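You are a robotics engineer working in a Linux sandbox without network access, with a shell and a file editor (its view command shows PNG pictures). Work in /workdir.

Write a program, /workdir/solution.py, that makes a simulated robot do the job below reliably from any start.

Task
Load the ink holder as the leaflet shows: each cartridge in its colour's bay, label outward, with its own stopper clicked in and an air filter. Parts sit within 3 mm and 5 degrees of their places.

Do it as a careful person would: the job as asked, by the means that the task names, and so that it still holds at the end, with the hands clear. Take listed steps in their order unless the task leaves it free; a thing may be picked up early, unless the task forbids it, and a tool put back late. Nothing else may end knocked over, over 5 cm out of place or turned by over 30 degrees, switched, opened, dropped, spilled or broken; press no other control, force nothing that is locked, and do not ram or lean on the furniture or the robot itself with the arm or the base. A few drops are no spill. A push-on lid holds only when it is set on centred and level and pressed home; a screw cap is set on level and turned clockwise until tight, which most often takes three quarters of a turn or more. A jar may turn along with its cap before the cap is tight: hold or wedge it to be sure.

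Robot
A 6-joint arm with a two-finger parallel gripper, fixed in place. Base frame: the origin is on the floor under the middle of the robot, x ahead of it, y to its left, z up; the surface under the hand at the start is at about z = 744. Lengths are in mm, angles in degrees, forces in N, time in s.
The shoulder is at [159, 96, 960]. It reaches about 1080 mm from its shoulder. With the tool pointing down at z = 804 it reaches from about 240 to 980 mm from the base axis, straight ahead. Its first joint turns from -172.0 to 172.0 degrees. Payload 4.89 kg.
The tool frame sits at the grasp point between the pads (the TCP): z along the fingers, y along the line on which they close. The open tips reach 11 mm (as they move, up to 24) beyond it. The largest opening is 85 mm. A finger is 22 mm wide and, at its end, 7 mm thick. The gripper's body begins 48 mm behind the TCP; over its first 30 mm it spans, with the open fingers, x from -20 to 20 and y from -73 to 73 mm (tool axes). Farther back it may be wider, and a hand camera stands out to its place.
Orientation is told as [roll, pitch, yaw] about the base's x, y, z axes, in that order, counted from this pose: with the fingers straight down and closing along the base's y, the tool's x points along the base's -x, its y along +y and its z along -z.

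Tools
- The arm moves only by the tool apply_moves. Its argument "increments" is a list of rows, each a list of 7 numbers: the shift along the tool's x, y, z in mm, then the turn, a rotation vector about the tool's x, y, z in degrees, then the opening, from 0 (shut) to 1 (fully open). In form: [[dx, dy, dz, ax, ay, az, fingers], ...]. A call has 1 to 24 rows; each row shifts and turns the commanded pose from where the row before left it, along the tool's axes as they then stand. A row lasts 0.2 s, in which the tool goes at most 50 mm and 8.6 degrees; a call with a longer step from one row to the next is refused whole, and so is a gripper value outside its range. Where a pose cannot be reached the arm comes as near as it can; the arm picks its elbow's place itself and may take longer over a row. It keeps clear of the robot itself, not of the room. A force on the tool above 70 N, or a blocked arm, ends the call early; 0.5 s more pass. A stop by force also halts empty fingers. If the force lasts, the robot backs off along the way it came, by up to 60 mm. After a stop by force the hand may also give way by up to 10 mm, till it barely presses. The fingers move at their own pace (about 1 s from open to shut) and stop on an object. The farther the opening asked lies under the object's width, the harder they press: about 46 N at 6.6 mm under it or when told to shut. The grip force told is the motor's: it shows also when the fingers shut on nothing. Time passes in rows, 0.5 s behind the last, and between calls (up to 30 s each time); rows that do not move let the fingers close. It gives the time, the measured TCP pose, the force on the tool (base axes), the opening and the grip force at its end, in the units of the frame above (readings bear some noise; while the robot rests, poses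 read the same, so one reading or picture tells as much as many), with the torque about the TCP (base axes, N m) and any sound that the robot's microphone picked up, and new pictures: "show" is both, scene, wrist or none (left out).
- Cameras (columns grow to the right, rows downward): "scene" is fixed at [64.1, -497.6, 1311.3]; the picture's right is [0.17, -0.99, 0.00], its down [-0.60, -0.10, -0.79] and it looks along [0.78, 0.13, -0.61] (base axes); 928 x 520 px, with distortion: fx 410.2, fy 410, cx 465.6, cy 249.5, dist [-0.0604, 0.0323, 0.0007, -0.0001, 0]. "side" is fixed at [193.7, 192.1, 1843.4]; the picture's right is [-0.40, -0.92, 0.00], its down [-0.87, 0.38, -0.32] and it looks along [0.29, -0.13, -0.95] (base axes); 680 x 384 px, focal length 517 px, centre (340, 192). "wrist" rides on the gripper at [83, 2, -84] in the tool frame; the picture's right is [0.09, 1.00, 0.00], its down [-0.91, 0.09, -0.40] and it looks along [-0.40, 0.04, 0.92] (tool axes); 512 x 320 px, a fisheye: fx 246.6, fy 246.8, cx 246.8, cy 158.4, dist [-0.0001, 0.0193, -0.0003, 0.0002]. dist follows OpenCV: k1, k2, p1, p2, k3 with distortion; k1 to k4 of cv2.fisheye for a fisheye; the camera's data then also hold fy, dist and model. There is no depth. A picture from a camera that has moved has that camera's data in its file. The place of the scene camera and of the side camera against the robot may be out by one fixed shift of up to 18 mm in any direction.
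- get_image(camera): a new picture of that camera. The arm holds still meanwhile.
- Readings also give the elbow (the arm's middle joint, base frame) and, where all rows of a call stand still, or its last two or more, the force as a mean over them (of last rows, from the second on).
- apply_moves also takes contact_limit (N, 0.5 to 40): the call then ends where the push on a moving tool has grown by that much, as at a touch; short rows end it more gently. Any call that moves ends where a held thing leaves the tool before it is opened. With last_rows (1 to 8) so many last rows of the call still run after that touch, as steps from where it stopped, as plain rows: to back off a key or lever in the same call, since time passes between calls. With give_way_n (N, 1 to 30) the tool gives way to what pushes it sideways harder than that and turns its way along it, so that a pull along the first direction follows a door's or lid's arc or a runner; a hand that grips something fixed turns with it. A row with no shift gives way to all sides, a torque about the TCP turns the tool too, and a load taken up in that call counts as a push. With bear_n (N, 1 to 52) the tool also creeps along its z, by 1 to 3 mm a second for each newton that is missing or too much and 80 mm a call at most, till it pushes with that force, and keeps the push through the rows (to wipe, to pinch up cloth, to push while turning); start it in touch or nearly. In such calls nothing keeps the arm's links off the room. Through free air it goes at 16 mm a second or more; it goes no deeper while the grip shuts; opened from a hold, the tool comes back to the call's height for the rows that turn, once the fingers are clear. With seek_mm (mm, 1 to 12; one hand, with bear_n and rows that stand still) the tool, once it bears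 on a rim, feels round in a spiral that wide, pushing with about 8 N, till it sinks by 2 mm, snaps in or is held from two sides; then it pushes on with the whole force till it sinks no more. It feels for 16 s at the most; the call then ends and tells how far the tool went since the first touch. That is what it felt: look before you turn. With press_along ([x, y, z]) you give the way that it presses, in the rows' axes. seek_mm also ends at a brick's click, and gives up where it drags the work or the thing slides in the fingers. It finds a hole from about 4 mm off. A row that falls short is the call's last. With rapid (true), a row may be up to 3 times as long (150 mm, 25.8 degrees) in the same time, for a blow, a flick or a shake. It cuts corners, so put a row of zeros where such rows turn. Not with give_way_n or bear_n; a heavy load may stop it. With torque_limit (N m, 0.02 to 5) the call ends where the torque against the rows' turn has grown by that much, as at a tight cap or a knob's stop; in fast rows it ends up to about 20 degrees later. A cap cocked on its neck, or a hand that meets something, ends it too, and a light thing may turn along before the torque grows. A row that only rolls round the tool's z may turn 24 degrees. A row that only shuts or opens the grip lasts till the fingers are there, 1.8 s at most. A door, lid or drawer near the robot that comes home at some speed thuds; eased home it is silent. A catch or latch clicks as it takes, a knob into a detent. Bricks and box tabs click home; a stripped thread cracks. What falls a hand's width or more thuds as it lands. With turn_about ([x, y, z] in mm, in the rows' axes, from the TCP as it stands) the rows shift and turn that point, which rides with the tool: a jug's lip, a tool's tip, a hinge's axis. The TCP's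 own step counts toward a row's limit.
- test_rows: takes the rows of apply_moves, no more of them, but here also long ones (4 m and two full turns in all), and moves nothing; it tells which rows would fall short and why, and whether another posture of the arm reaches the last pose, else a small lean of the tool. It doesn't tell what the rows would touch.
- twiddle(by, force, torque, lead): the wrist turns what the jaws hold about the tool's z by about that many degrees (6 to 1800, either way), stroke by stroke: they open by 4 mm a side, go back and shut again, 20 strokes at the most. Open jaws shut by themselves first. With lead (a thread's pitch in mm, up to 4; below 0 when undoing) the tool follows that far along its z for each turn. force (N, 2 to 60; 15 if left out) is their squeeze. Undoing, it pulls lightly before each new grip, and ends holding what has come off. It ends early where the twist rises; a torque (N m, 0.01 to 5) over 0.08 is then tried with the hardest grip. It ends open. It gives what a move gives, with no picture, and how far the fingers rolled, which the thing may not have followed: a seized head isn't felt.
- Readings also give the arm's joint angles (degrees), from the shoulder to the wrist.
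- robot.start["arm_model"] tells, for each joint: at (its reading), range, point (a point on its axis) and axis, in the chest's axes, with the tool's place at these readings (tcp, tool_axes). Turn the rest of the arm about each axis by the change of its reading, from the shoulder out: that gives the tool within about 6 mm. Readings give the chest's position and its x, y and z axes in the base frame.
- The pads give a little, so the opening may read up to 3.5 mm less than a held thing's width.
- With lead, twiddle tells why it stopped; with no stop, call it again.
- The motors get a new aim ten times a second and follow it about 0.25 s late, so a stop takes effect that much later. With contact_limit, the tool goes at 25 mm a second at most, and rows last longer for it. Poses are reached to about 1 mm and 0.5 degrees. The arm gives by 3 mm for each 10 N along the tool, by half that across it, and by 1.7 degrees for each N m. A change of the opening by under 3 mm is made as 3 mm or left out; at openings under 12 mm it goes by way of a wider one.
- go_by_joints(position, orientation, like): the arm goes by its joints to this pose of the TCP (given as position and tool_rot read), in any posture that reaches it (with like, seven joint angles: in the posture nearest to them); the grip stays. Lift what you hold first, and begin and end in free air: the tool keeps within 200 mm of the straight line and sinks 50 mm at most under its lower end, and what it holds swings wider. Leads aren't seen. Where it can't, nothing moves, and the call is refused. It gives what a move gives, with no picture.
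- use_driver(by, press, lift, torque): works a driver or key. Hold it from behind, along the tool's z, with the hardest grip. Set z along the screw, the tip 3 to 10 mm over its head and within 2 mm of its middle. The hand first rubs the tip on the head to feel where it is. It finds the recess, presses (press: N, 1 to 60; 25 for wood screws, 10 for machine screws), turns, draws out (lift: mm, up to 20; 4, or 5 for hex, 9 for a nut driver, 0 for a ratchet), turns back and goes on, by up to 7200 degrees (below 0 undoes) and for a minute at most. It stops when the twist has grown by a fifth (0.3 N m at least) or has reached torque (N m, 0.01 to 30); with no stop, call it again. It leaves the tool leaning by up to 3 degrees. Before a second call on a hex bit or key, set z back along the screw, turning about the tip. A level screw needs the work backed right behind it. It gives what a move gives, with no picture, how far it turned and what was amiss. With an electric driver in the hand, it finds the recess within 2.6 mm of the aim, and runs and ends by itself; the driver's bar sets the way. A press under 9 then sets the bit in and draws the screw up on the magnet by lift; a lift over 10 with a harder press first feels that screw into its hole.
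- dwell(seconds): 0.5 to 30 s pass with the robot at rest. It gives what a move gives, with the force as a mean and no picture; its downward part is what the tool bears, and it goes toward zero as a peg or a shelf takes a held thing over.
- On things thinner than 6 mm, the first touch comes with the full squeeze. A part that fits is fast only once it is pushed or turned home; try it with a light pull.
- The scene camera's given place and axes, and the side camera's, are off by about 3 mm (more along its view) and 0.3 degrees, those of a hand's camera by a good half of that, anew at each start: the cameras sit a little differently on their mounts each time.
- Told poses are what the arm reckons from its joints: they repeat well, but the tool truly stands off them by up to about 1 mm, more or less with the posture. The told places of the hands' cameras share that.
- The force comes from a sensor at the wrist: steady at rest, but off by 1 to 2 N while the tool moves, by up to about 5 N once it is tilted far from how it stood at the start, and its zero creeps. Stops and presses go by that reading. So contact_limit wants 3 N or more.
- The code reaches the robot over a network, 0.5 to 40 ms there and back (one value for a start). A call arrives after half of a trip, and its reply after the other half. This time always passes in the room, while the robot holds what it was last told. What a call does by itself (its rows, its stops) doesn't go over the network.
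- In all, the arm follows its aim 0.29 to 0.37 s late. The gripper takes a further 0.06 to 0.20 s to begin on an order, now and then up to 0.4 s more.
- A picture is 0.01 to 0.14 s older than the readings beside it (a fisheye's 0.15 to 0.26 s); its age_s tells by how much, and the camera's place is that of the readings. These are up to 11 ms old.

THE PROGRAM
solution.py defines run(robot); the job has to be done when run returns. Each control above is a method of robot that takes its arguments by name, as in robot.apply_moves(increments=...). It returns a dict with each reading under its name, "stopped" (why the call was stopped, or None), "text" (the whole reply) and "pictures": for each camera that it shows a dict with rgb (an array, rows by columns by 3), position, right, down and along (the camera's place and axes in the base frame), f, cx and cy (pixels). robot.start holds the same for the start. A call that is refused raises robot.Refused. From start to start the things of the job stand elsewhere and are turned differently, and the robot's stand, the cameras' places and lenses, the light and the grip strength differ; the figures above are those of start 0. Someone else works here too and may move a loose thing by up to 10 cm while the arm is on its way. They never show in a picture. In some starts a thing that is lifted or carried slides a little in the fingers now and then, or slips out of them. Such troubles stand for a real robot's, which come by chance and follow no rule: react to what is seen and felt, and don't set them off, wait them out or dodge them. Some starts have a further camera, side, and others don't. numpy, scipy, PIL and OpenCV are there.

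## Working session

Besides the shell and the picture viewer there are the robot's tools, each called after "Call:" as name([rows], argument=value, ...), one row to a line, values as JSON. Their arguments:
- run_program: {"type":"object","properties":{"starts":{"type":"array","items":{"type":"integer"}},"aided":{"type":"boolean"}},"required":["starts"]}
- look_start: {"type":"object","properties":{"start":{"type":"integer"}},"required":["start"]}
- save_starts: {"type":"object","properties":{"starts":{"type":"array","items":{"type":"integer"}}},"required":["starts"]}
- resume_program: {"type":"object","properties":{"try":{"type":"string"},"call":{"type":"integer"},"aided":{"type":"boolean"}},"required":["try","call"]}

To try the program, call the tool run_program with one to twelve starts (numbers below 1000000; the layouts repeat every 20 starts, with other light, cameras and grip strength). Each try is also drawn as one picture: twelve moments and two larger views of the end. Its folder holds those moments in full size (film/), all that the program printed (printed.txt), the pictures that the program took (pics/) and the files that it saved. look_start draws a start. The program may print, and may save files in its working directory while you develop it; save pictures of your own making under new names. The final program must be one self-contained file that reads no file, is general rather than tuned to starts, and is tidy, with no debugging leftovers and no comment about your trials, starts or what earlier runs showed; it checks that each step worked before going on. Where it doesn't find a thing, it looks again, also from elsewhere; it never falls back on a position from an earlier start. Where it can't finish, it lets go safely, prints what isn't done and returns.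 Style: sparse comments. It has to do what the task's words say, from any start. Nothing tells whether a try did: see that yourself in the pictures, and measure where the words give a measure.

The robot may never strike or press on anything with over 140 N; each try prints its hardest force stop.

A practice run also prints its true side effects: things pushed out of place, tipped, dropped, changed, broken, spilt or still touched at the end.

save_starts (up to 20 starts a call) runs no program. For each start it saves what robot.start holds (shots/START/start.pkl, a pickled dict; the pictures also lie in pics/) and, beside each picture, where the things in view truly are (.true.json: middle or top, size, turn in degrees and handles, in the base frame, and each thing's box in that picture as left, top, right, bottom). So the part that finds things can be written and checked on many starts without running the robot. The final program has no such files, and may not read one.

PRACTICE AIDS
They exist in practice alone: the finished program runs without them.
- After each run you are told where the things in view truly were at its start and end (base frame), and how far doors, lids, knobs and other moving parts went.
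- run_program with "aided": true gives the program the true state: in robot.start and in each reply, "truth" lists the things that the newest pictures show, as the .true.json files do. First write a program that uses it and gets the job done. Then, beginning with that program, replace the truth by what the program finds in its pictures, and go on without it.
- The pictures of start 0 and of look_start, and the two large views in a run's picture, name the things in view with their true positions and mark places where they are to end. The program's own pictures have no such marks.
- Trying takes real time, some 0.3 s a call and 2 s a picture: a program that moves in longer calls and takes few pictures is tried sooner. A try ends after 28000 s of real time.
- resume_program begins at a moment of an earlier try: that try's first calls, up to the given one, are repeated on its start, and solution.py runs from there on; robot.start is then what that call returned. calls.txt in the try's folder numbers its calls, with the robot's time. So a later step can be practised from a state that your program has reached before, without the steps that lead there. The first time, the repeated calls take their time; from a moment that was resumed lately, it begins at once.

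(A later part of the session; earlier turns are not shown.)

View /workdir/v/side0.png

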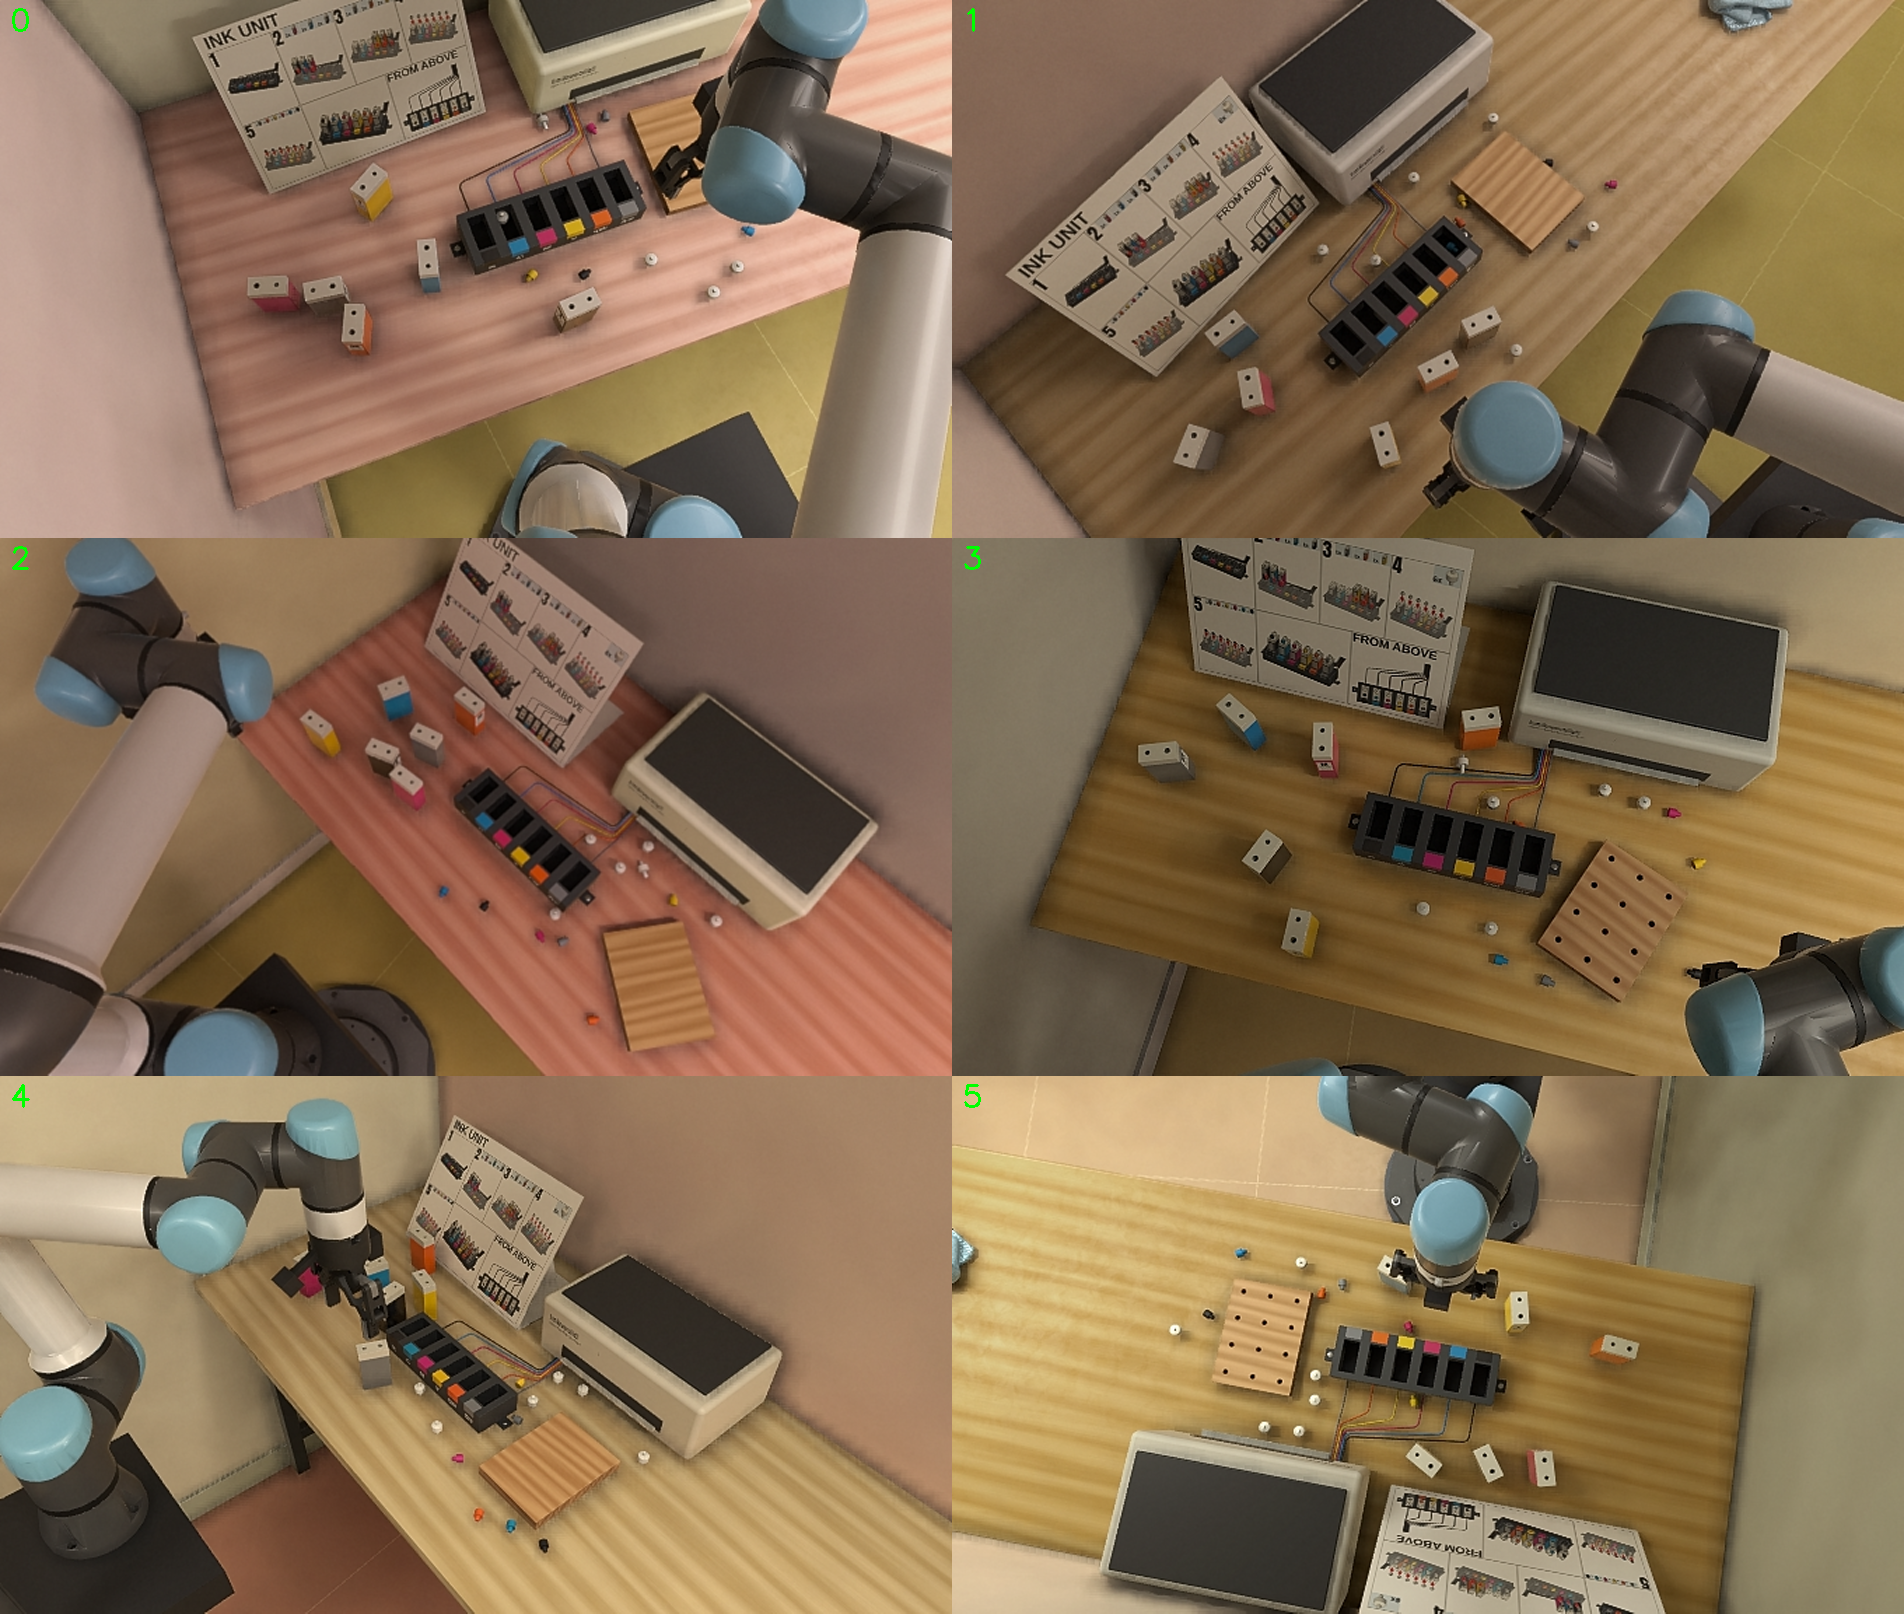

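View /workdir/v/side1.png

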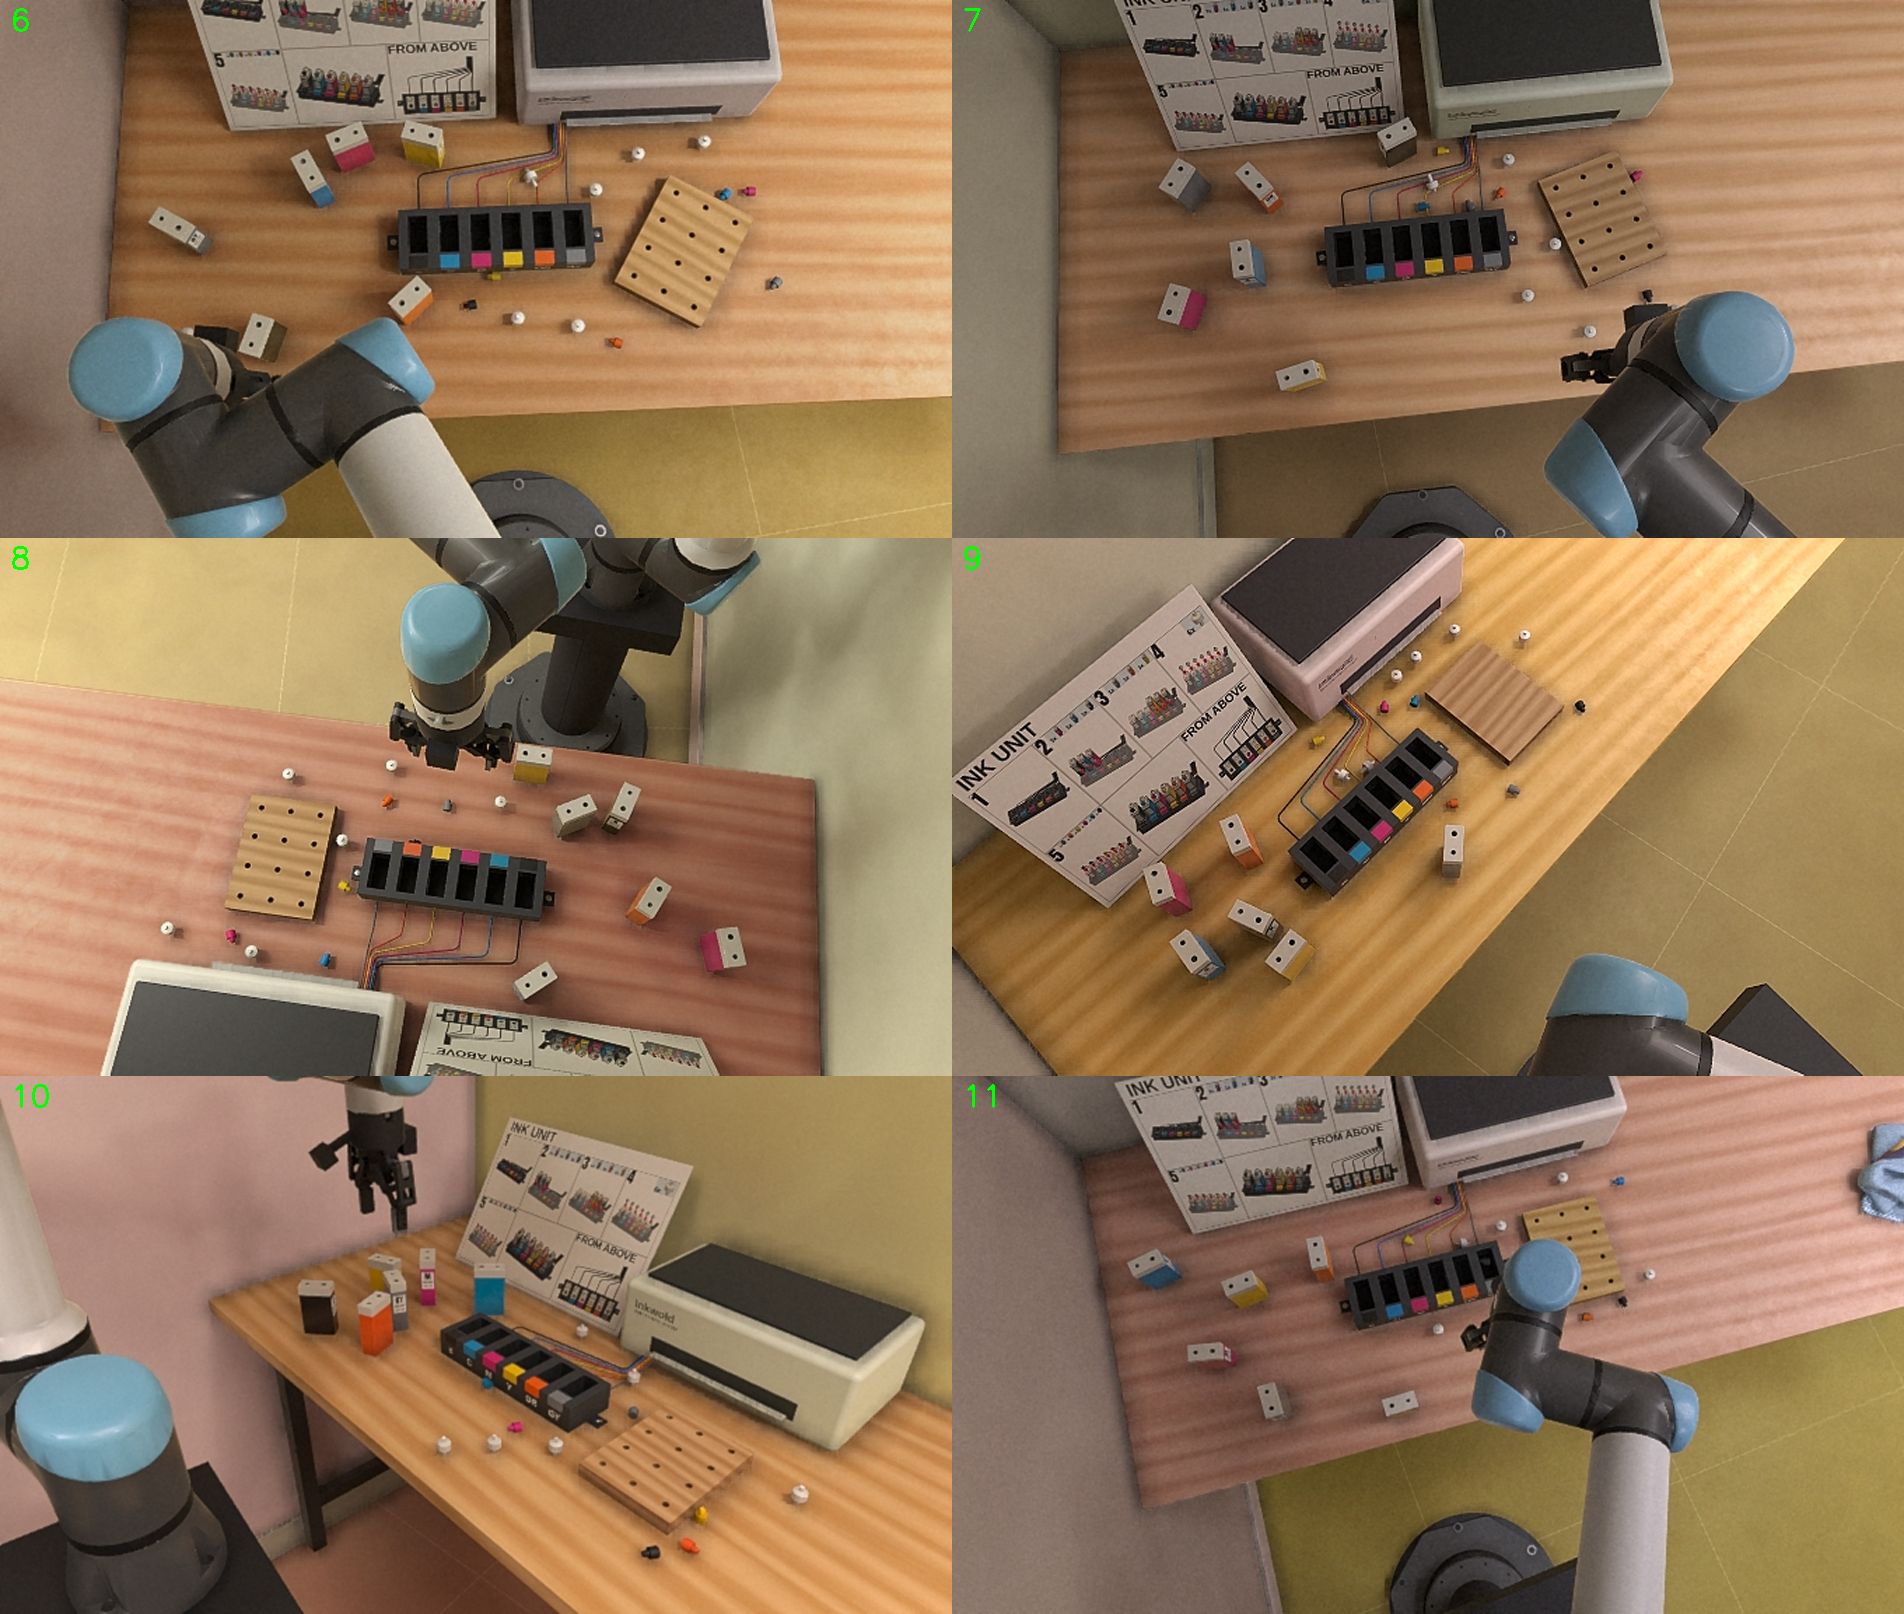

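View /workdir/v/side2.png

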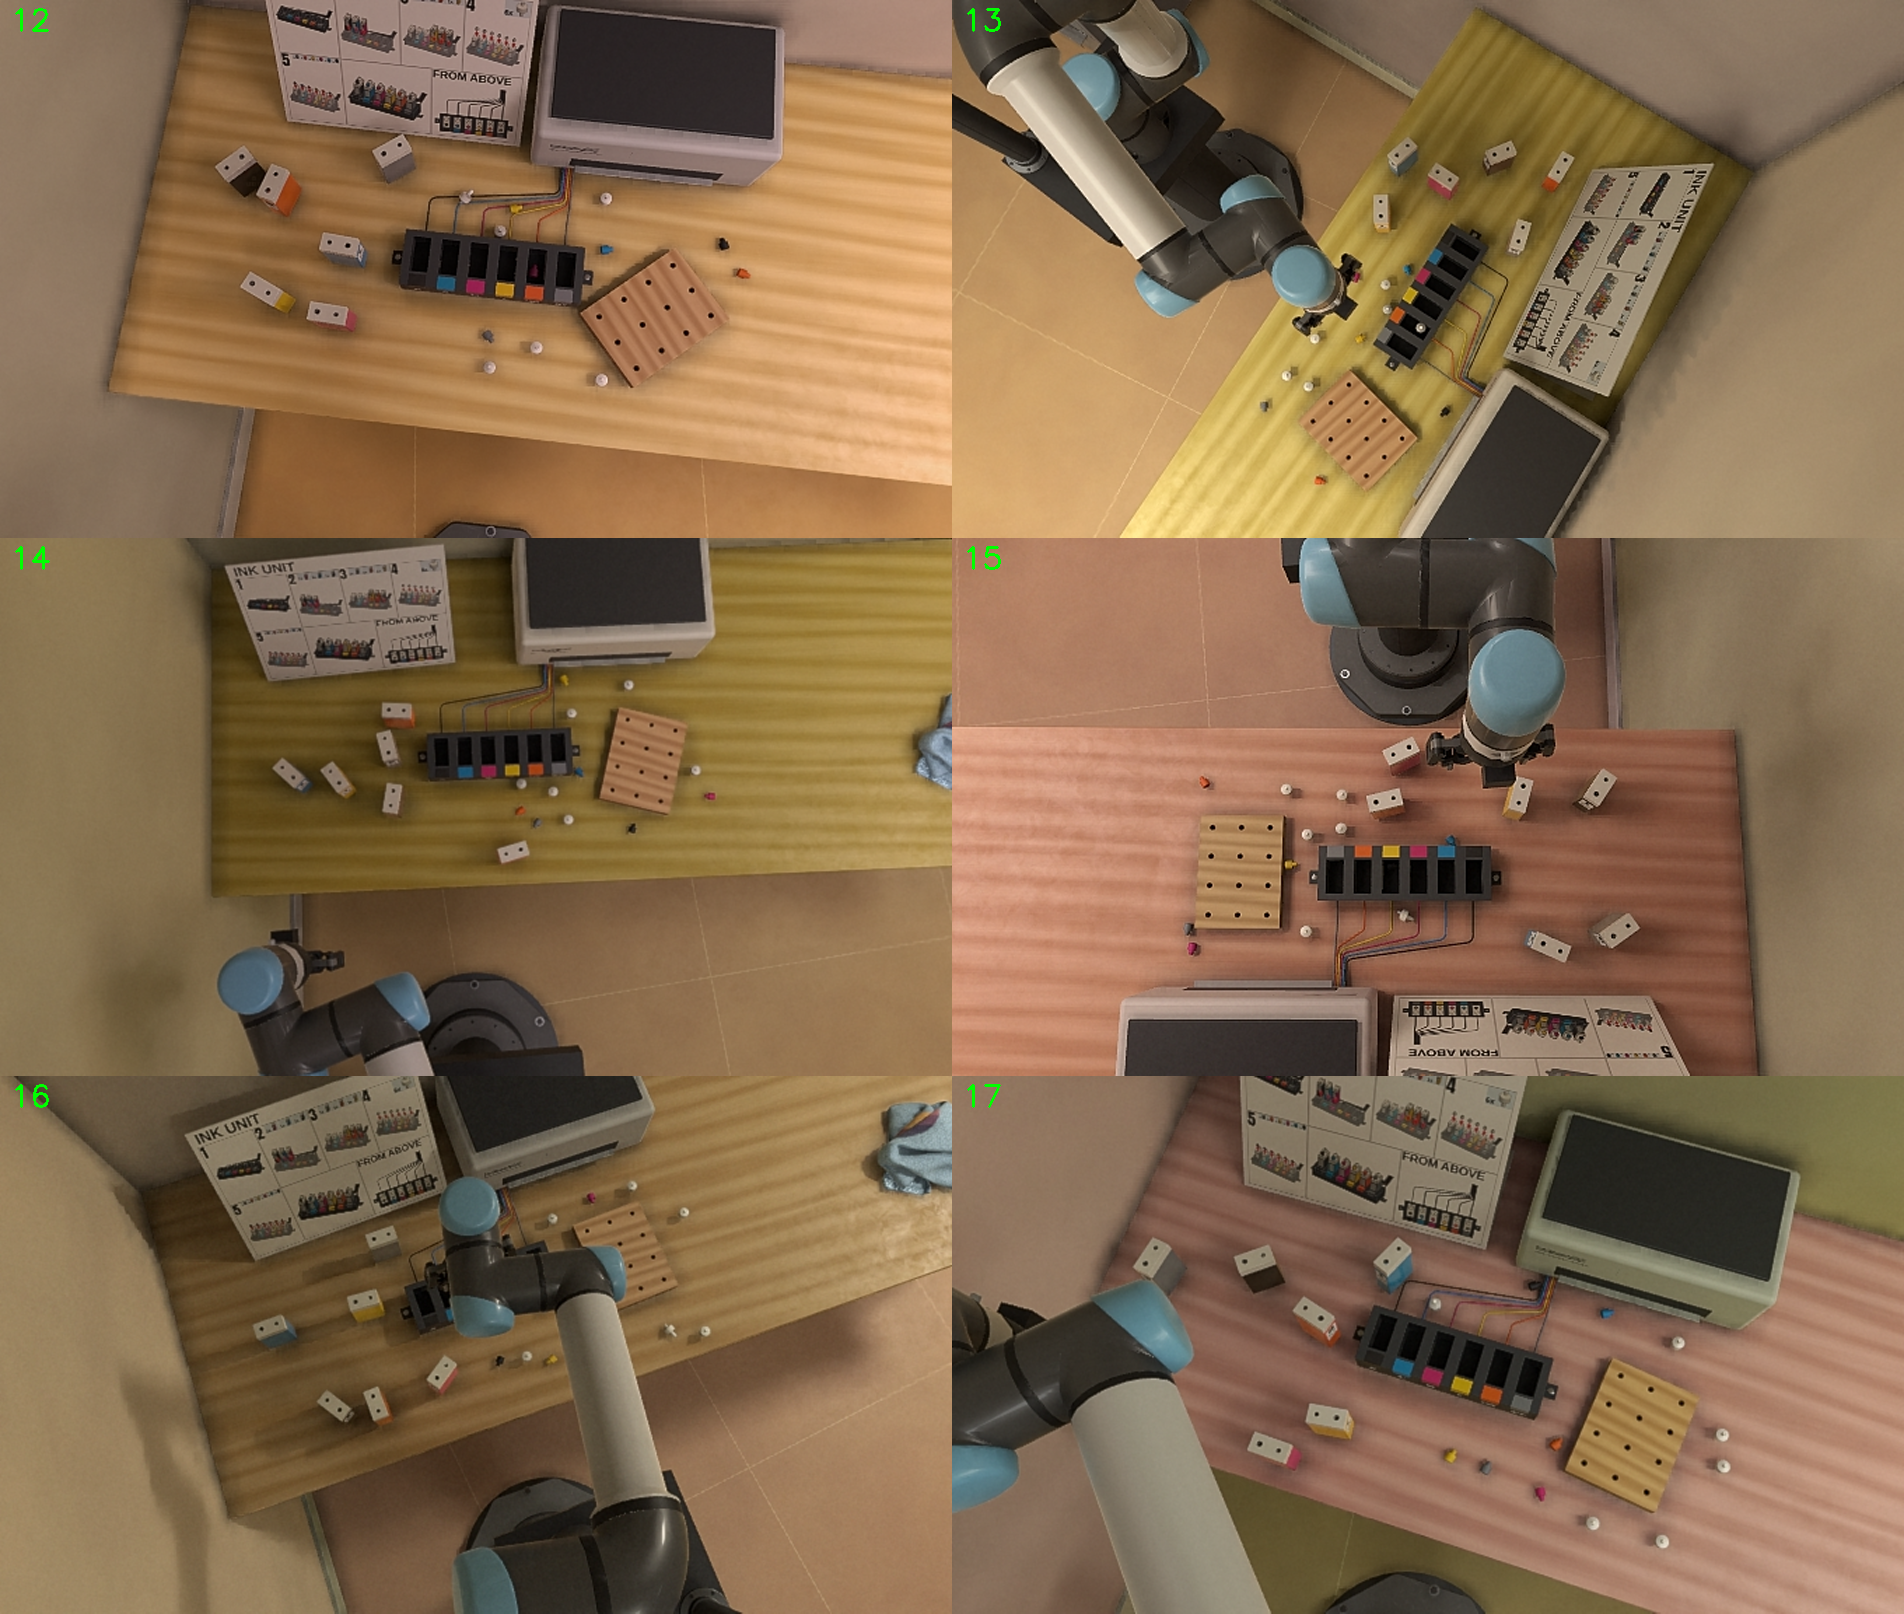

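```bash
cd /workdir; cat > survey.py <<'E'
import json,pickle,glob
import numpy as np
for s in range(20):
    d=pickle.load(open(f'shots/{s}/start.pkl','rb'))
    th={}
    for f in glob.glob(f'shots/{s}/pics/*.true.json'):
        j=json.load(open(f))
        for t in j['things']:
            th[(t['name'],tuple(t.get('centre',t.get('top',[]))))]=t
    z0=[t['foot_top_z'][0] for t in th.values() if 'cart' in t['name']][0]
    w=d['pictures']['wrist']
    print('==',s,z0,{tuple(t['size']) for t in th.values()},w['f'],w['cx'],w['cy'],w['rgb'].shape,np.round(w['position']-np.array(d['position'])),w['along'],w['right'])
    print('   ',' '.join(f"{t['name'][:3]}:{t['tilt']},{t['centre'][2]-z0:.0f}" for k,t in sorted(th.items()) if 'cart' not in t['name'] or t['tilt']>1), 'maxr',max(np.hypot(*t['centre'][:2]) for t in th.values()).round(),'minr',min(np.hypot(*t['centre'][:2]) for t in th.values()).round())
E
python3 survey.py
```

```text
== 0 744.0 {(19.0, 19.0, 31.0), (28.0, 56.0, 95.0), (15.0, 15.0, 20.0)} 246.6 246.8 158.4 (320, 512, 3) [-82.   2.  82.] [ 0.3958  0.0375 -0.9176] [-9.390e-02  9.956e-01  1.000e-04]
    air:0,16 air:0,16 air:0,16 air:1,28 air:0,16 air:91,10 bla:91,8 cya:91,8 mag:91,8 yel:91,8 maxr 864.0 minr 402.0
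== 1 741.0 {(19.0, 19.0, 31.0), (28.0, 56.0, 95.0), (15.0, 15.0, 20.0)} 281.9 254.5 157.7 (320, 512, 3) [-74.   1.  82.] [ 0.3689 -0.0444 -0.9284] [-0.0729  0.9944 -0.0764]
    air:0,15 air:0,15 air:0,15 air:0,15 air:0,15 air:0,15 bla:91,7 cya:91,19 mag:91,7 yel:91,7 maxr 951.0 minr 551.0
== 2 739.0 {(19.0, 19.0, 31.0), (28.0, 56.0, 95.0), (15.0, 15.0, 20.0)} 256.0 259.5 163.5 (320, 512, 3) [-81.   4.  80.] [ 0.4292  0.0057 -0.9032] [-0.0193  0.9998 -0.0028]
    air:0,15 air:0,15 air:0,15 air:91,9 air:0,15 air:0,15 bla:91,7 cya:91,7 mag:91,7 yel:91,7 maxr 830.0 minr 440.0
== 3 734.0 {(19.0, 19.0, 31.0), (28.0, 56.0, 95.0), (15.0, 15.0, 20.0)} 266.0 263.5 161.3 (320, 512, 3) [-79.   3.  84.] [ 0.384   0.018  -0.9231] [-0.0781  0.9968 -0.013 ]
    air:0,16 air:0,16 air:0,16 air:91,10 air:0,16 air:0,16 bla:91,8 cya:91,8 mag:91,8 yel:91,8 maxr 839.0 minr 447.0
== 4 745.0 {(19.0, 19.0, 31.0), (28.0, 56.0, 95.0), (15.0, 15.0, 20.0)} 260.7 257.4 158.4 (320, 512, 3) [-72.   5.  79.] [ 0.4143 -0.0353 -0.9094] [0.1057 0.9944 0.0096]
    air:0,15 air:0,15 air:0,15 air:0,15 air:0,15 air:0,15 bla:91,7 cya:91,7 mag:91,7 yel:91,7 maxr 934.0 minr 577.0
== 5 740.0 {(19.0, 19.0, 31.0), (28.0, 56.0, 95.0), (15.0, 15.0, 20.0)} 268.9 243.9 162.6 (320, 512, 3) [-76.   1.  84.] [ 0.4416  0.0051 -0.8972] [-0.0529  0.9984 -0.0205]
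    air:0,15 air:0,15 air:0,15 air:0,15 air:0,15 air:0,15 bla:91,7 cya:91,7 mag:91,7 yel:91,7 maxr 853.0 minr 513.0
== 6 740.0 {(19.0, 19.0, 31.0), (28.0, 56.0, 95.0), (15.0, 15.0, 20.0)} 247.1 260.0 158.4 (320, 512, 3) [-74.  -6.  80.] [ 0.3728 -0.0299 -0.9274] [ 0.0113  0.9996 -0.0277]
    air:0,15 air:0,15 air:0,15 air:91,9 air:0,15 air:0,15 bla:91,7 cya:91,7 mag:91,7 yel:91,7 maxr 829.0 minr 490.0
== 7 742.0 {(19.0, 19.0, 31.0), (28.0, 56.0, 95.0), (15.0, 15.0, 20.0)} 254.1 247.0 159.9 (320, 512, 3) [-78.  -5.  80.] [ 0.3675 -0.0713 -0.9273] [-0.0419  0.9948 -0.0931]
    air:0,15 air:0,15 air:0,15 air:0,15 air:117,12 air:0,15 bla:91,7 cya:93,8 mag:91,7 yel:91,7 maxr 888.0 minr 516.0
== 8 740.0 {(19.0, 19.0, 31.0), (28.0, 56.0, 95.0), (15.0, 15.0, 20.0)} 245.3 256.1 158.6 (320, 512, 3) [-80.   4.  79.] [ 0.4861  0.066  -0.8714] [0.0197 0.9961 0.0864]
    air:0,15 air:0,15 air:0,15 air:0,15 air:0,15 air:0,15 bla:91,7 cya:91,7 mag:91,7 yel:91,7 maxr 1023.0 minr 457.0
== 9 731.0 {(19.0, 19.0, 31.0), (28.0, 56.0, 95.0), (15.0, 15.0, 20.0)} 239.0 252.5 155.9 (320, 512, 3) [-81.  -5.  85.] [ 0.4518  0.0236 -0.8919] [-0.0331  0.9994  0.0097]
    air:91,10 air:0,16 air:91,10 air:0,16 air:0,16 air:0,16 bla:91,8 cya:91,8 mag:91,8 yel:91,8 maxr 966.0 minr 602.0
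== 10 736.0 {(19.0, 19.0, 31.0), (28.0, 56.0, 95.0), (15.0, 15.0, 20.0)} 266.5 270.8 150.4 (320, 512, 3) [-78.   3.  85.] [ 0.3588  0.0088 -0.9333] [0.0418 0.9988 0.0255]
    air:0,15 air:0,15 air:0,15 air:0,15 air:0,15 air:0,15 bla:91,7 cya:91,7 mag:91,7 yel:180,10 maxr 825.0 minr 446.0
== 11 730.0 {(19.0, 19.0, 31.0), (28.0, 56.0, 95.0), (15.0, 15.0, 20.0)} 280.0 256.3 163.3 (320, 512, 3) [-73.  -3.  81.] [ 0.364   0.0462 -0.9302] [-0.1013  0.9948  0.0098]
    air:0,16 air:0,16 air:0,16 air:91,10 air:0,16 air:0,16 bla:91,8 cya:91,8 mag:180,10 yel:66,8 maxr 971.0 minr 520.0
== 12 749.0 {(19.0, 19.0, 31.0), (28.0, 56.0, 95.0), (15.0, 15.0, 20.0)} 248.3 256.1 157.1 (320, 512, 3) [-79.   4.  83.] [ 0.4467  0.0238 -0.8944] [0.0694 0.9957 0.0612]
    air:0,16 air:0,16 air:0,16 air:0,16 air:120,14 air:0,16 bla:91,8 cya:91,8 mag:91,20 yel:94,8 maxr 973.0 minr 574.0
== 13 732.0 {(19.0, 19.0, 31.0), (28.0, 56.0, 95.0), (15.0, 15.0, 20.0)} 257.1 247.1 157.4 (320, 512, 3) [-81.  -5.  80.] [ 0.4196 -0.0111 -0.9076] [0.0383 0.9992 0.0055]
    air:0,16 air:0,16 air:0,16 air:0,16 air:0,16 air:0,28 bla:91,8 cya:91,8 mag:91,8 yel:91,8 maxr 916.0 minr 588.0
== 14 735.0 {(19.0, 19.0, 31.0), (28.0, 56.0, 95.0), (15.0, 15.0, 20.0)} 256.5 270.9 156.7 (320, 512, 3) [-75.  -1.  82.] [ 0.4235 -0.0144 -0.9058] [0.0781 0.9968 0.0206]
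    air:0,15 air:0,15 air:0,15 air:0,15 air:0,15 air:0,15 bla:91,7 cya:91,7 mag:91,7 yel:91,7 maxr 959.0 minr 561.0
== 15 730.0 {(19.0, 19.0, 31.0), (28.0, 56.0, 95.0), (15.0, 15.0, 20.0)} 245.0 255.7 162.4 (320, 512, 3) [-82.  -4.  85.] [ 0.463  -0.0311 -0.8858] [0.103  0.9945 0.0189]
    air:0,16 air:0,16 air:0,16 air:0,16 air:91,10 air:0,16 bla:91,20 cya:91,8 mag:91,8 yel:91,8 maxr 916.0 minr 521.0
== 16 734.0 {(19.0, 19.0, 31.0), (28.0, 56.0, 95.0), (15.0, 15.0, 20.0)} 242.8 266.8 165.7 (320, 512, 3) [-79.  -0.  82.] [ 0.3508  0.0642 -0.9342] [-0.1048  0.9941  0.0291]
    air:0,15 air:91,9 air:0,15 air:0,15 air:0,15 air:0,15 bla:91,7 cya:91,7 mag:91,7 yel:91,7 maxr 809.0 minr 447.0
== 17 735.0 {(19.0, 19.0, 31.0), (28.0, 56.0, 95.0), (15.0, 15.0, 20.0)} 257.6 250.8 162.4 (320, 512, 3) [-81.   4.  84.] [ 0.3953 -0.0072 -0.9185] [0.0315 0.9995 0.0056]
    air:0,15 air:0,15 air:0,15 air:0,15 air:0,15 air:0,15 bla:91,7 cya:91,7 mag:91,7 yel:91,7 maxr 803.0 minr 428.0
== 18 749.0 {(19.0, 19.0, 31.0), (28.0, 56.0, 95.0), (15.0, 15.0, 20.0)} 246.8 251.5 163.2 (320, 512, 3) [-82.  -2.  85.] [ 0.4374  0.0455 -0.8981] [-1.023e-01  9.947e-01  7.000e-04]
    air:0,16 air:0,16 air:0,16 air:0,16 air:91,10 air:0,16 bla:91,8 cya:91,8 mag:91,8 yel:91,8 maxr 918.0 minr 571.0
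== 19 742.0 {(19.0, 19.0, 31.0), (28.0, 56.0, 95.0), (15.0, 15.0, 20.0)} 266.3 249.4 163.9 (320, 512, 3) [-83.   5.  85.] [ 0.422   0.065  -0.9042] [-0.0114  0.9977  0.0665]
    air:0,15 air:0,15 air:0,15 air:0,15 air:0,15 air:0,15 bla:91,7 cya:91,7 mag:91,7 yel:91,7 maxr 928.0 minr 439.0
```

```bash
cd /workdir; cat > base.py <<'E'
import numpy as np, cv2, pickle
from scipy.spatial.transform import Rotation as Rot
R0=np.diag([-1.,1,-1])
def Rz(a): return Rot.from_euler('z',a,degrees=True).as_matrix()
def Ry(a): return Rot.from_euler('y',a,degrees=True).as_matrix()
def Rx(a): return Rot.from_euler('x',a,degrees=True).as_matrix()
def rot_of(r): return Rot.from_euler('xyz',r['tool_rot'],degrees=True).as_matrix()@R0
class Arm:
    def __init__(s,robot):
        s.r=robot; s.last=robot.start; s.g=min(1,robot.start['gripper_width']/85); s.log=[]
    @property
    def p(s): return np.array(s.last['position'])
    @property
    def R(s): return rot_of(s.last)
    def move(s,p,R=None,g=None,step=45,ang=8,**kw):
        if R is None: R=s.R
        if g is not None: s.g=g
        p0,Ra=s.p,s.R
        p=np.array(p,float)
        rv=Rot.from_matrix(Ra.T@R).as_rotvec(degrees=True)
        n=int(max(1,np.ceil(np.linalg.norm(p-p0)/step),np.ceil(np.linalg.norm(rv)/ang)))
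        rows=[];Rc=Ra
        for i in range(n):
            rows.append([*(Rc.T@(p-p0)/n),*(rv/n),s.g]); Rc=Rc@Rot.from_rotvec(rv/n,degrees=True).as_matrix()
        for i in range(0,n,24):
            s.last=s.r.apply_moves(increments=[[float(x) for x in r] for r in rows[i:i+24]],**kw)
            if s.last['stopped']: print('STOP',s.last['text']); break
        return s.last
    def snap(s,name,cam='wrist'):
        r=s.r.get_image(camera=cam)
        d=dict(r['pictures'][cam]); d['p']=s.p; d['R']=s.R; d['w']=s.last['gripper_width']; d['truth']=r.get('truth'); d['q']=s.last['joint angles']
        pickle.dump(d,open(f'{name}.pkl','wb'))
        return r
E
cat base.py > solution.py; cat >> solution.py <<'E'
def run(robot):
    a=Arm(robot)
    T=robot.start['truth']
    for t in T: print(t)
    r=a.move([560,50,1000],R0); print(r['text']); print(r.keys())
    r=a.snap('a0'); print(r['text'],r.keys())
    a.snap('s0','scene'); a.snap('s1','side')
    a.move([700,200,1000],Ry(-35)@R0)
    a.snap('a1')
    a.move([780,200,1000],Ry(-45)@R0)
    a.snap('a2')
    a.move([560,50,1000],R0)
    r=a.move([560,-400,1150],R0); print(r['text'])
    a.snap('s2','scene')
    a.move([560,-400,1150],Rz(45)@R0)
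    a.snap('s3','scene')
    a.move([560,-400,1150],Rz(90)@R0,g=0.2)
    a.snap('s4','scene'); a.snap('a3')
    a.move([560,-400,1150],Rz(-45)@R0,g=0.2)
    a.snap('s5','scene')
E
python3 -c "
import json
for t in json.load(open('shots/6/pics/000_side.true.json'))['things']: print(t['name'],t['centre'],t['yaw'],t['tilt'])
print(open('shots/6/pics/000_scene.json').read())"
```

```text
black ink cartridge [433.0, 446.0, 787.0] 77.0 0
air filter [770.0, -93.0, 755.0] 5.0 0
cyan ink cartridge [679.0, 403.0, 787.0] 124.0 0
air filter [721.0, 72.0, 749.0] -60.0 91
magenta ink cartridge [735.0, 352.0, 787.0] -152.0 0
air filter [705.0, -28.0, 755.0] -21.0 0
yellow ink cartridge [748.0, 242.0, 787.0] -11.0 0
air filter [490.0, -10.0, 755.0] -94.0 0
orange ink cartridge [503.0, 237.0, 787.0] -131.0 0
air filter [798.0, -196.0, 755.0] -32.0 0
grey ink cartridge [584.0, 589.0, 787.0] -24.0 0
air filter [495.0, 80.0, 755.0] 52.0 0
black stopper [511.0, 153.0, 747.0] -74.0 91
cyan stopper [715.0, -232.0, 747.0] -41.0 91
magenta stopper [725.0, -270.0, 747.0] -87.0 91
yellow stopper [559.0, 120.0, 747.0] -87.0 91
{"position": [411.8, -640.8, 1308.0], "right": [0.6148, -0.7887, 0.0], "down": [-0.4408, -0.3436, -0.8293], "along": [0.654, 0.5098, -0.5588], "f": 357.0, "cx": 472.8, "cy": 254.9, "fy": 356.0, "dist": [-0.0007, -0.0143, -0.0014, -0.0, 0], "model": "radial", "age_s": 0.111}
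```

Call:
run_program(starts=[6], aided=true)

```text
start 6: the program ran to its end; ended at 18 s after 18 calls; force stops 0; side effects: none; picture: runs/003_start6/film.png
truly, at the start (base frame, mm): black ink cartridge middle [433.0, 446.0, 787.0], turned 77.0 degrees; air filter middle [770.0, -93.0, 755.0], turned 5.0 degrees; cyan ink cartridge middle [679.0, 403.0, 787.0], turned 124.0 degrees; air filter middle [721.0, 72.0, 749.0], turned -60.0 degrees; magenta ink cartridge middle [735.0, 352.0, 787.0], turned -152.0 degrees; air filter middle [705.0, -28.0, 755.0], turned -21.0 degrees; yellow ink cartridge middle [748.0, 242.0, 787.0], turned -11.0 degrees; air filter middle [490.0, -10.0, 755.0], turned -94.0 degrees; orange ink cartridge middle [503.0, 237.0, 787.0], turned -131.0 degrees; air filter middle [798.0, -196.0, 755.0], turned -32.0 degrees; grey ink cartridge middle [584.0, 589.0, 787.0], turned -24.0 degrees; air filter middle [495.0, 80.0, 755.0], turned 52.0 degrees; black stopper middle [511.0, 153.0, 747.0], turned -74.0 degrees; cyan stopper middle [715.0, -232.0, 747.0], turned -41.0 degrees; magenta stopper middle [725.0, -270.0, 747.0], turned -87.0 degrees; yellow stopper middle [559.0, 120.0, 747.0], turned -87.0 degrees
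truly, at the end (base frame, mm): black ink cartridge middle [433.0, 446.0, 787.0], turned 77.0 degrees; air filter middle [770.0, -93.0, 755.0], turned 5.0 degrees; cyan ink cartridge middle [679.0, 403.0, 787.0], turned 124.0 degrees; air filter middle [721.0, 72.0, 749.0], turned -60.0 degrees; magenta ink cartridge middle [735.0, 352.0, 787.0], turned -152.0 degrees; air filter middle [705.0, -28.0, 755.0], turned -21.0 degrees; yellow ink cartridge middle [748.0, 242.0, 787.0], turned -11.0 degrees; air filter middle [490.0, -10.0, 755.0], turned -94.0 degrees; orange ink cartridge middle [503.0, 237.0, 787.0], turned -131.0 degrees; air filter middle [798.0, -196.0, 755.0], turned -32.0 degrees; grey ink cartridge middle [584.0, 589.0, 787.0], turned -24.0 degrees; air filter middle [495.0, 80.0, 755.0], turned 52.0 degrees; black stopper middle [511.0, 153.0, 747.0], turned -74.0 degrees; cyan stopper middle [715.0, -232.0, 747.0], turned -41.0 degrees; magenta stopper middle [725.0, -270.0, 747.0], turned -87.0 degrees; yellow stopper middle [559.0, 120.0, 747.0], turned -87.0 degrees
'yaw': -11.0, 'tilt': 0, 'foot_top_z': [740.0, 835.0]}
{'name': 'air filter', 'centre': [490.0, -10.0, 755.0], 'size': [19.0, 19.0, 31.0], 'yaw': -94.0, 'tilt': 0, 'foot_top_z': [740.0, 771.0]}
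{'name': 'orange ink cartridge', 'centre': [503.0, 237.0, 787.0], 'size': [28.0, 56.0, 95.0], 'yaw': -131.0, 'tilt': 0, 'foot_top_z': [740.0, 835.0]}
{'name': 'air filter', 'centre': [798.0, -196.0, 755.0], 'size': [19.0, 19.0, 31.0], 'yaw': -32.0, 'tilt': 0, 'foot_top_z': [740.0, 771.0]}
{'name': 'grey ink cartridge', 'centre': [584.0, 589.0, 787.0], 'size': [28.0, 56.0, 95.0], 'yaw': -24.0, 'tilt': 0, 'foot_top_z': [740.0, 835.0]}
{'name': 'air filter', 'centre': [495.0, 80.0, 755.0], 'size': [19.0, 19.0, 31.0], 'yaw': 52.0, 'tilt': 0, 'foot_top_z': [740.0, 771.0]}
{'name': 'black stopper', 'centre': [511.0, 153.0, 747.0], 'size': [15.0, 15.0, 20.0], 'yaw': -74.0, 'tilt': 91, 'foot_top_z': [740.0, 755.0]}
{'name': 'cyan stopper', 'centre': [715.0, -232.0, 747.0], 'size': [15.0, 15.0, 20.0], 'yaw': -41.0, 'tilt': 91, 'foot_top_z': [740.0, 755.0]}
{'name': 'magenta stopper', 'centre': [725.0, -270.0, 747.0], 'size': [15.0, 15.0, 20.0], 'yaw': -87.0, 'tilt': 91, 'foot_top_z': [740.0, 755.0]}
{'name': 'yellow stopper', 'centre': [559.0, 120.0, 747.0], 'size': [15.0, 15.0, 20.0], 'yaw': -87.0, 'tilt': 91, 'foot_top_z': [740.0, 755.0]}
clock: 2.6
position: [559.7, 49.7, 1000.2]
tool_rot: [0.1, 0.0, 0.1]
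contact_force: [-0.2, 0.5, 0.4]
moment: [-0.06, 0.0, 0.03]
gripper_width: 85.0
grip_force: 0.1
joint angles: [-9.8, 2.5, 0.0, 108.8, 111.3, 89.9, -9.9]
elbow: [79.8, 4.0, 1385.1]
joints allow a turn about the tool's z of: [180.0, -160.0]
chest position: [-0.0, 0.1, 960.1]
chest axes: [[1.0, -0.0001, 0.0], [0.0001, 1.0, 0.0], [0.0, 0.0, 1.0]]
dict_keys(['stopped', 'text', 'clock', 'position', 'tool_rot', 'contact_force', 'moment', 'gripper_width', 'grip_force', 'joint angles', 'elbow', "joints allow a turn about the tool's z of", 'chest position', 'chest axes', 'truth', 'pictures'])
taken dict_keys(['stopped', 'text', 'taken', 'truth', 'pictures'])
clock: 10.3
position: [558.5, -400.9, 1151.7]
tool_rot: [-0.2, 0.2, -0.2]
contact_force: [-0.3, 0.8, -0.3]
moment: [-0.11, -0.02, 0.0]
gripper_width: 85.0
grip_force: 0.1
joint angles: [-50.8, 18.5, 0.0, 67.0, 85.5, 90.2, -50.6]
elbow: [150.9, -99.9, 1363.3]
joints allow a turn about the tool's z of: [220.0, -120.0]
chest position: [-0.0, 0.1, 960.1]
chest axes: [[1.0, -0.0001, 0.0001], [0.0001, 1.0, 0.0], [-0.0001, 0.0, 1.0]]
```

```bash
cd /workdir; ls runs/003_start6 runs/003_start6/*/; cat runs/003_start6/calls.txt | cut -c1-200; cat > show.py <<'E'
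import sys,pickle,cv2,numpy as np
# show.py out scale cols files...
out,sc,cols=sys.argv[1],float(sys.argv[2]),int(sys.argv[3])
ims=[]
for f in sys.argv[4:]:
    crop=None
    if '@' in f: f,c=f.split('@'); crop=[int(x) for x in c.split(',')]
    im=pickle.load(open(f,'rb'))['rgb'][:,:,::-1] if f.endswith('pkl') else cv2.imread(f)
    if crop: im=im[crop[1]:crop[3],crop[0]:crop[2]]
    im=cv2.resize(im,None,fx=sc,fy=sc,interpolation=cv2.INTER_CUBIC if sc>1 else cv2.INTER_AREA)
    cv2.putText(im,f.split('/')[-1],(5,15),0,.5,(0,255,0),1)
    ims.append(im)
H=max(i.shape[0] for i in ims);W=max(i.shape[1] for i in ims)
ims=[np.pad(i,((0,H-i.shape[0]),(0,W-i.shape[1]),(0,0))) for i in ims]
while len(ims)%cols: ims.append(ims[0]*0)
cv2.imwrite(out,np.vstack([np.hstack(ims[i:i+cols]) for i in range(0,len(ims),cols)]))
E
cd runs/003_start6; python3 ../../show.py ../../v/a.png 1.9 2 a0.pkl a1.pkl a2.pkl a3.pkl;  python3 ../../show.py ../../v/b.png 1 2 s2.pkl s3.pkl s4.pkl s5.pkl
```

```text
runs/003_start6:
a0.pkl
a1.pkl
a2.pkl
a3.pkl
calls.txt
film
film.png
pics
printed.txt
s0.pkl
s1.pkl
s2.pkl
s3.pkl
s4.pkl
s5.pkl
solution.py

runs/003_start6/film/:
00_0s.png
01_3s.png
02_3s.png
03_10s.png
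04_10s.png
05_10s.png
06_12s.png
07_12s.png
08_14s.png
09_18s.png
10_18s.png
11_18s.png

runs/003_start6/pics/:
000_scene.json
000_scene.png
000_side.json
000_side.png
000_wrist.json
000_wrist.png
002_wrist.json
002_wrist.png
003_scene.json
003_scene.png
004_side.json
004_side.png
006_wrist.json
006_wrist.png
008_wrist.json
008_wrist.png
012_scene.json
012_scene.png
014_scene.json
014_scene.png
016_scene.json
016_scene.png
017_wrist.json
017_wrist.png
019_scene.json
019_scene.png
1 2.6 s apply_moves
2 2.7 s get_image
3 2.7 s get_image
4 2.7 s get_image
5 4.4 s apply_moves
6 4.4 s get_image
7 5.5 s apply_moves
8 5.5 s get_image
9 7.4 s apply_moves
10 10.3 s apply_moves
11 10.3 s get_image
12 12.2 s apply_moves
13 12.2 s get_image
14 14.1 s apply_moves
15 14.1 s get_image
16 14.1 s get_image
17 18.2 s apply_moves
18 18.2 s get_image
```

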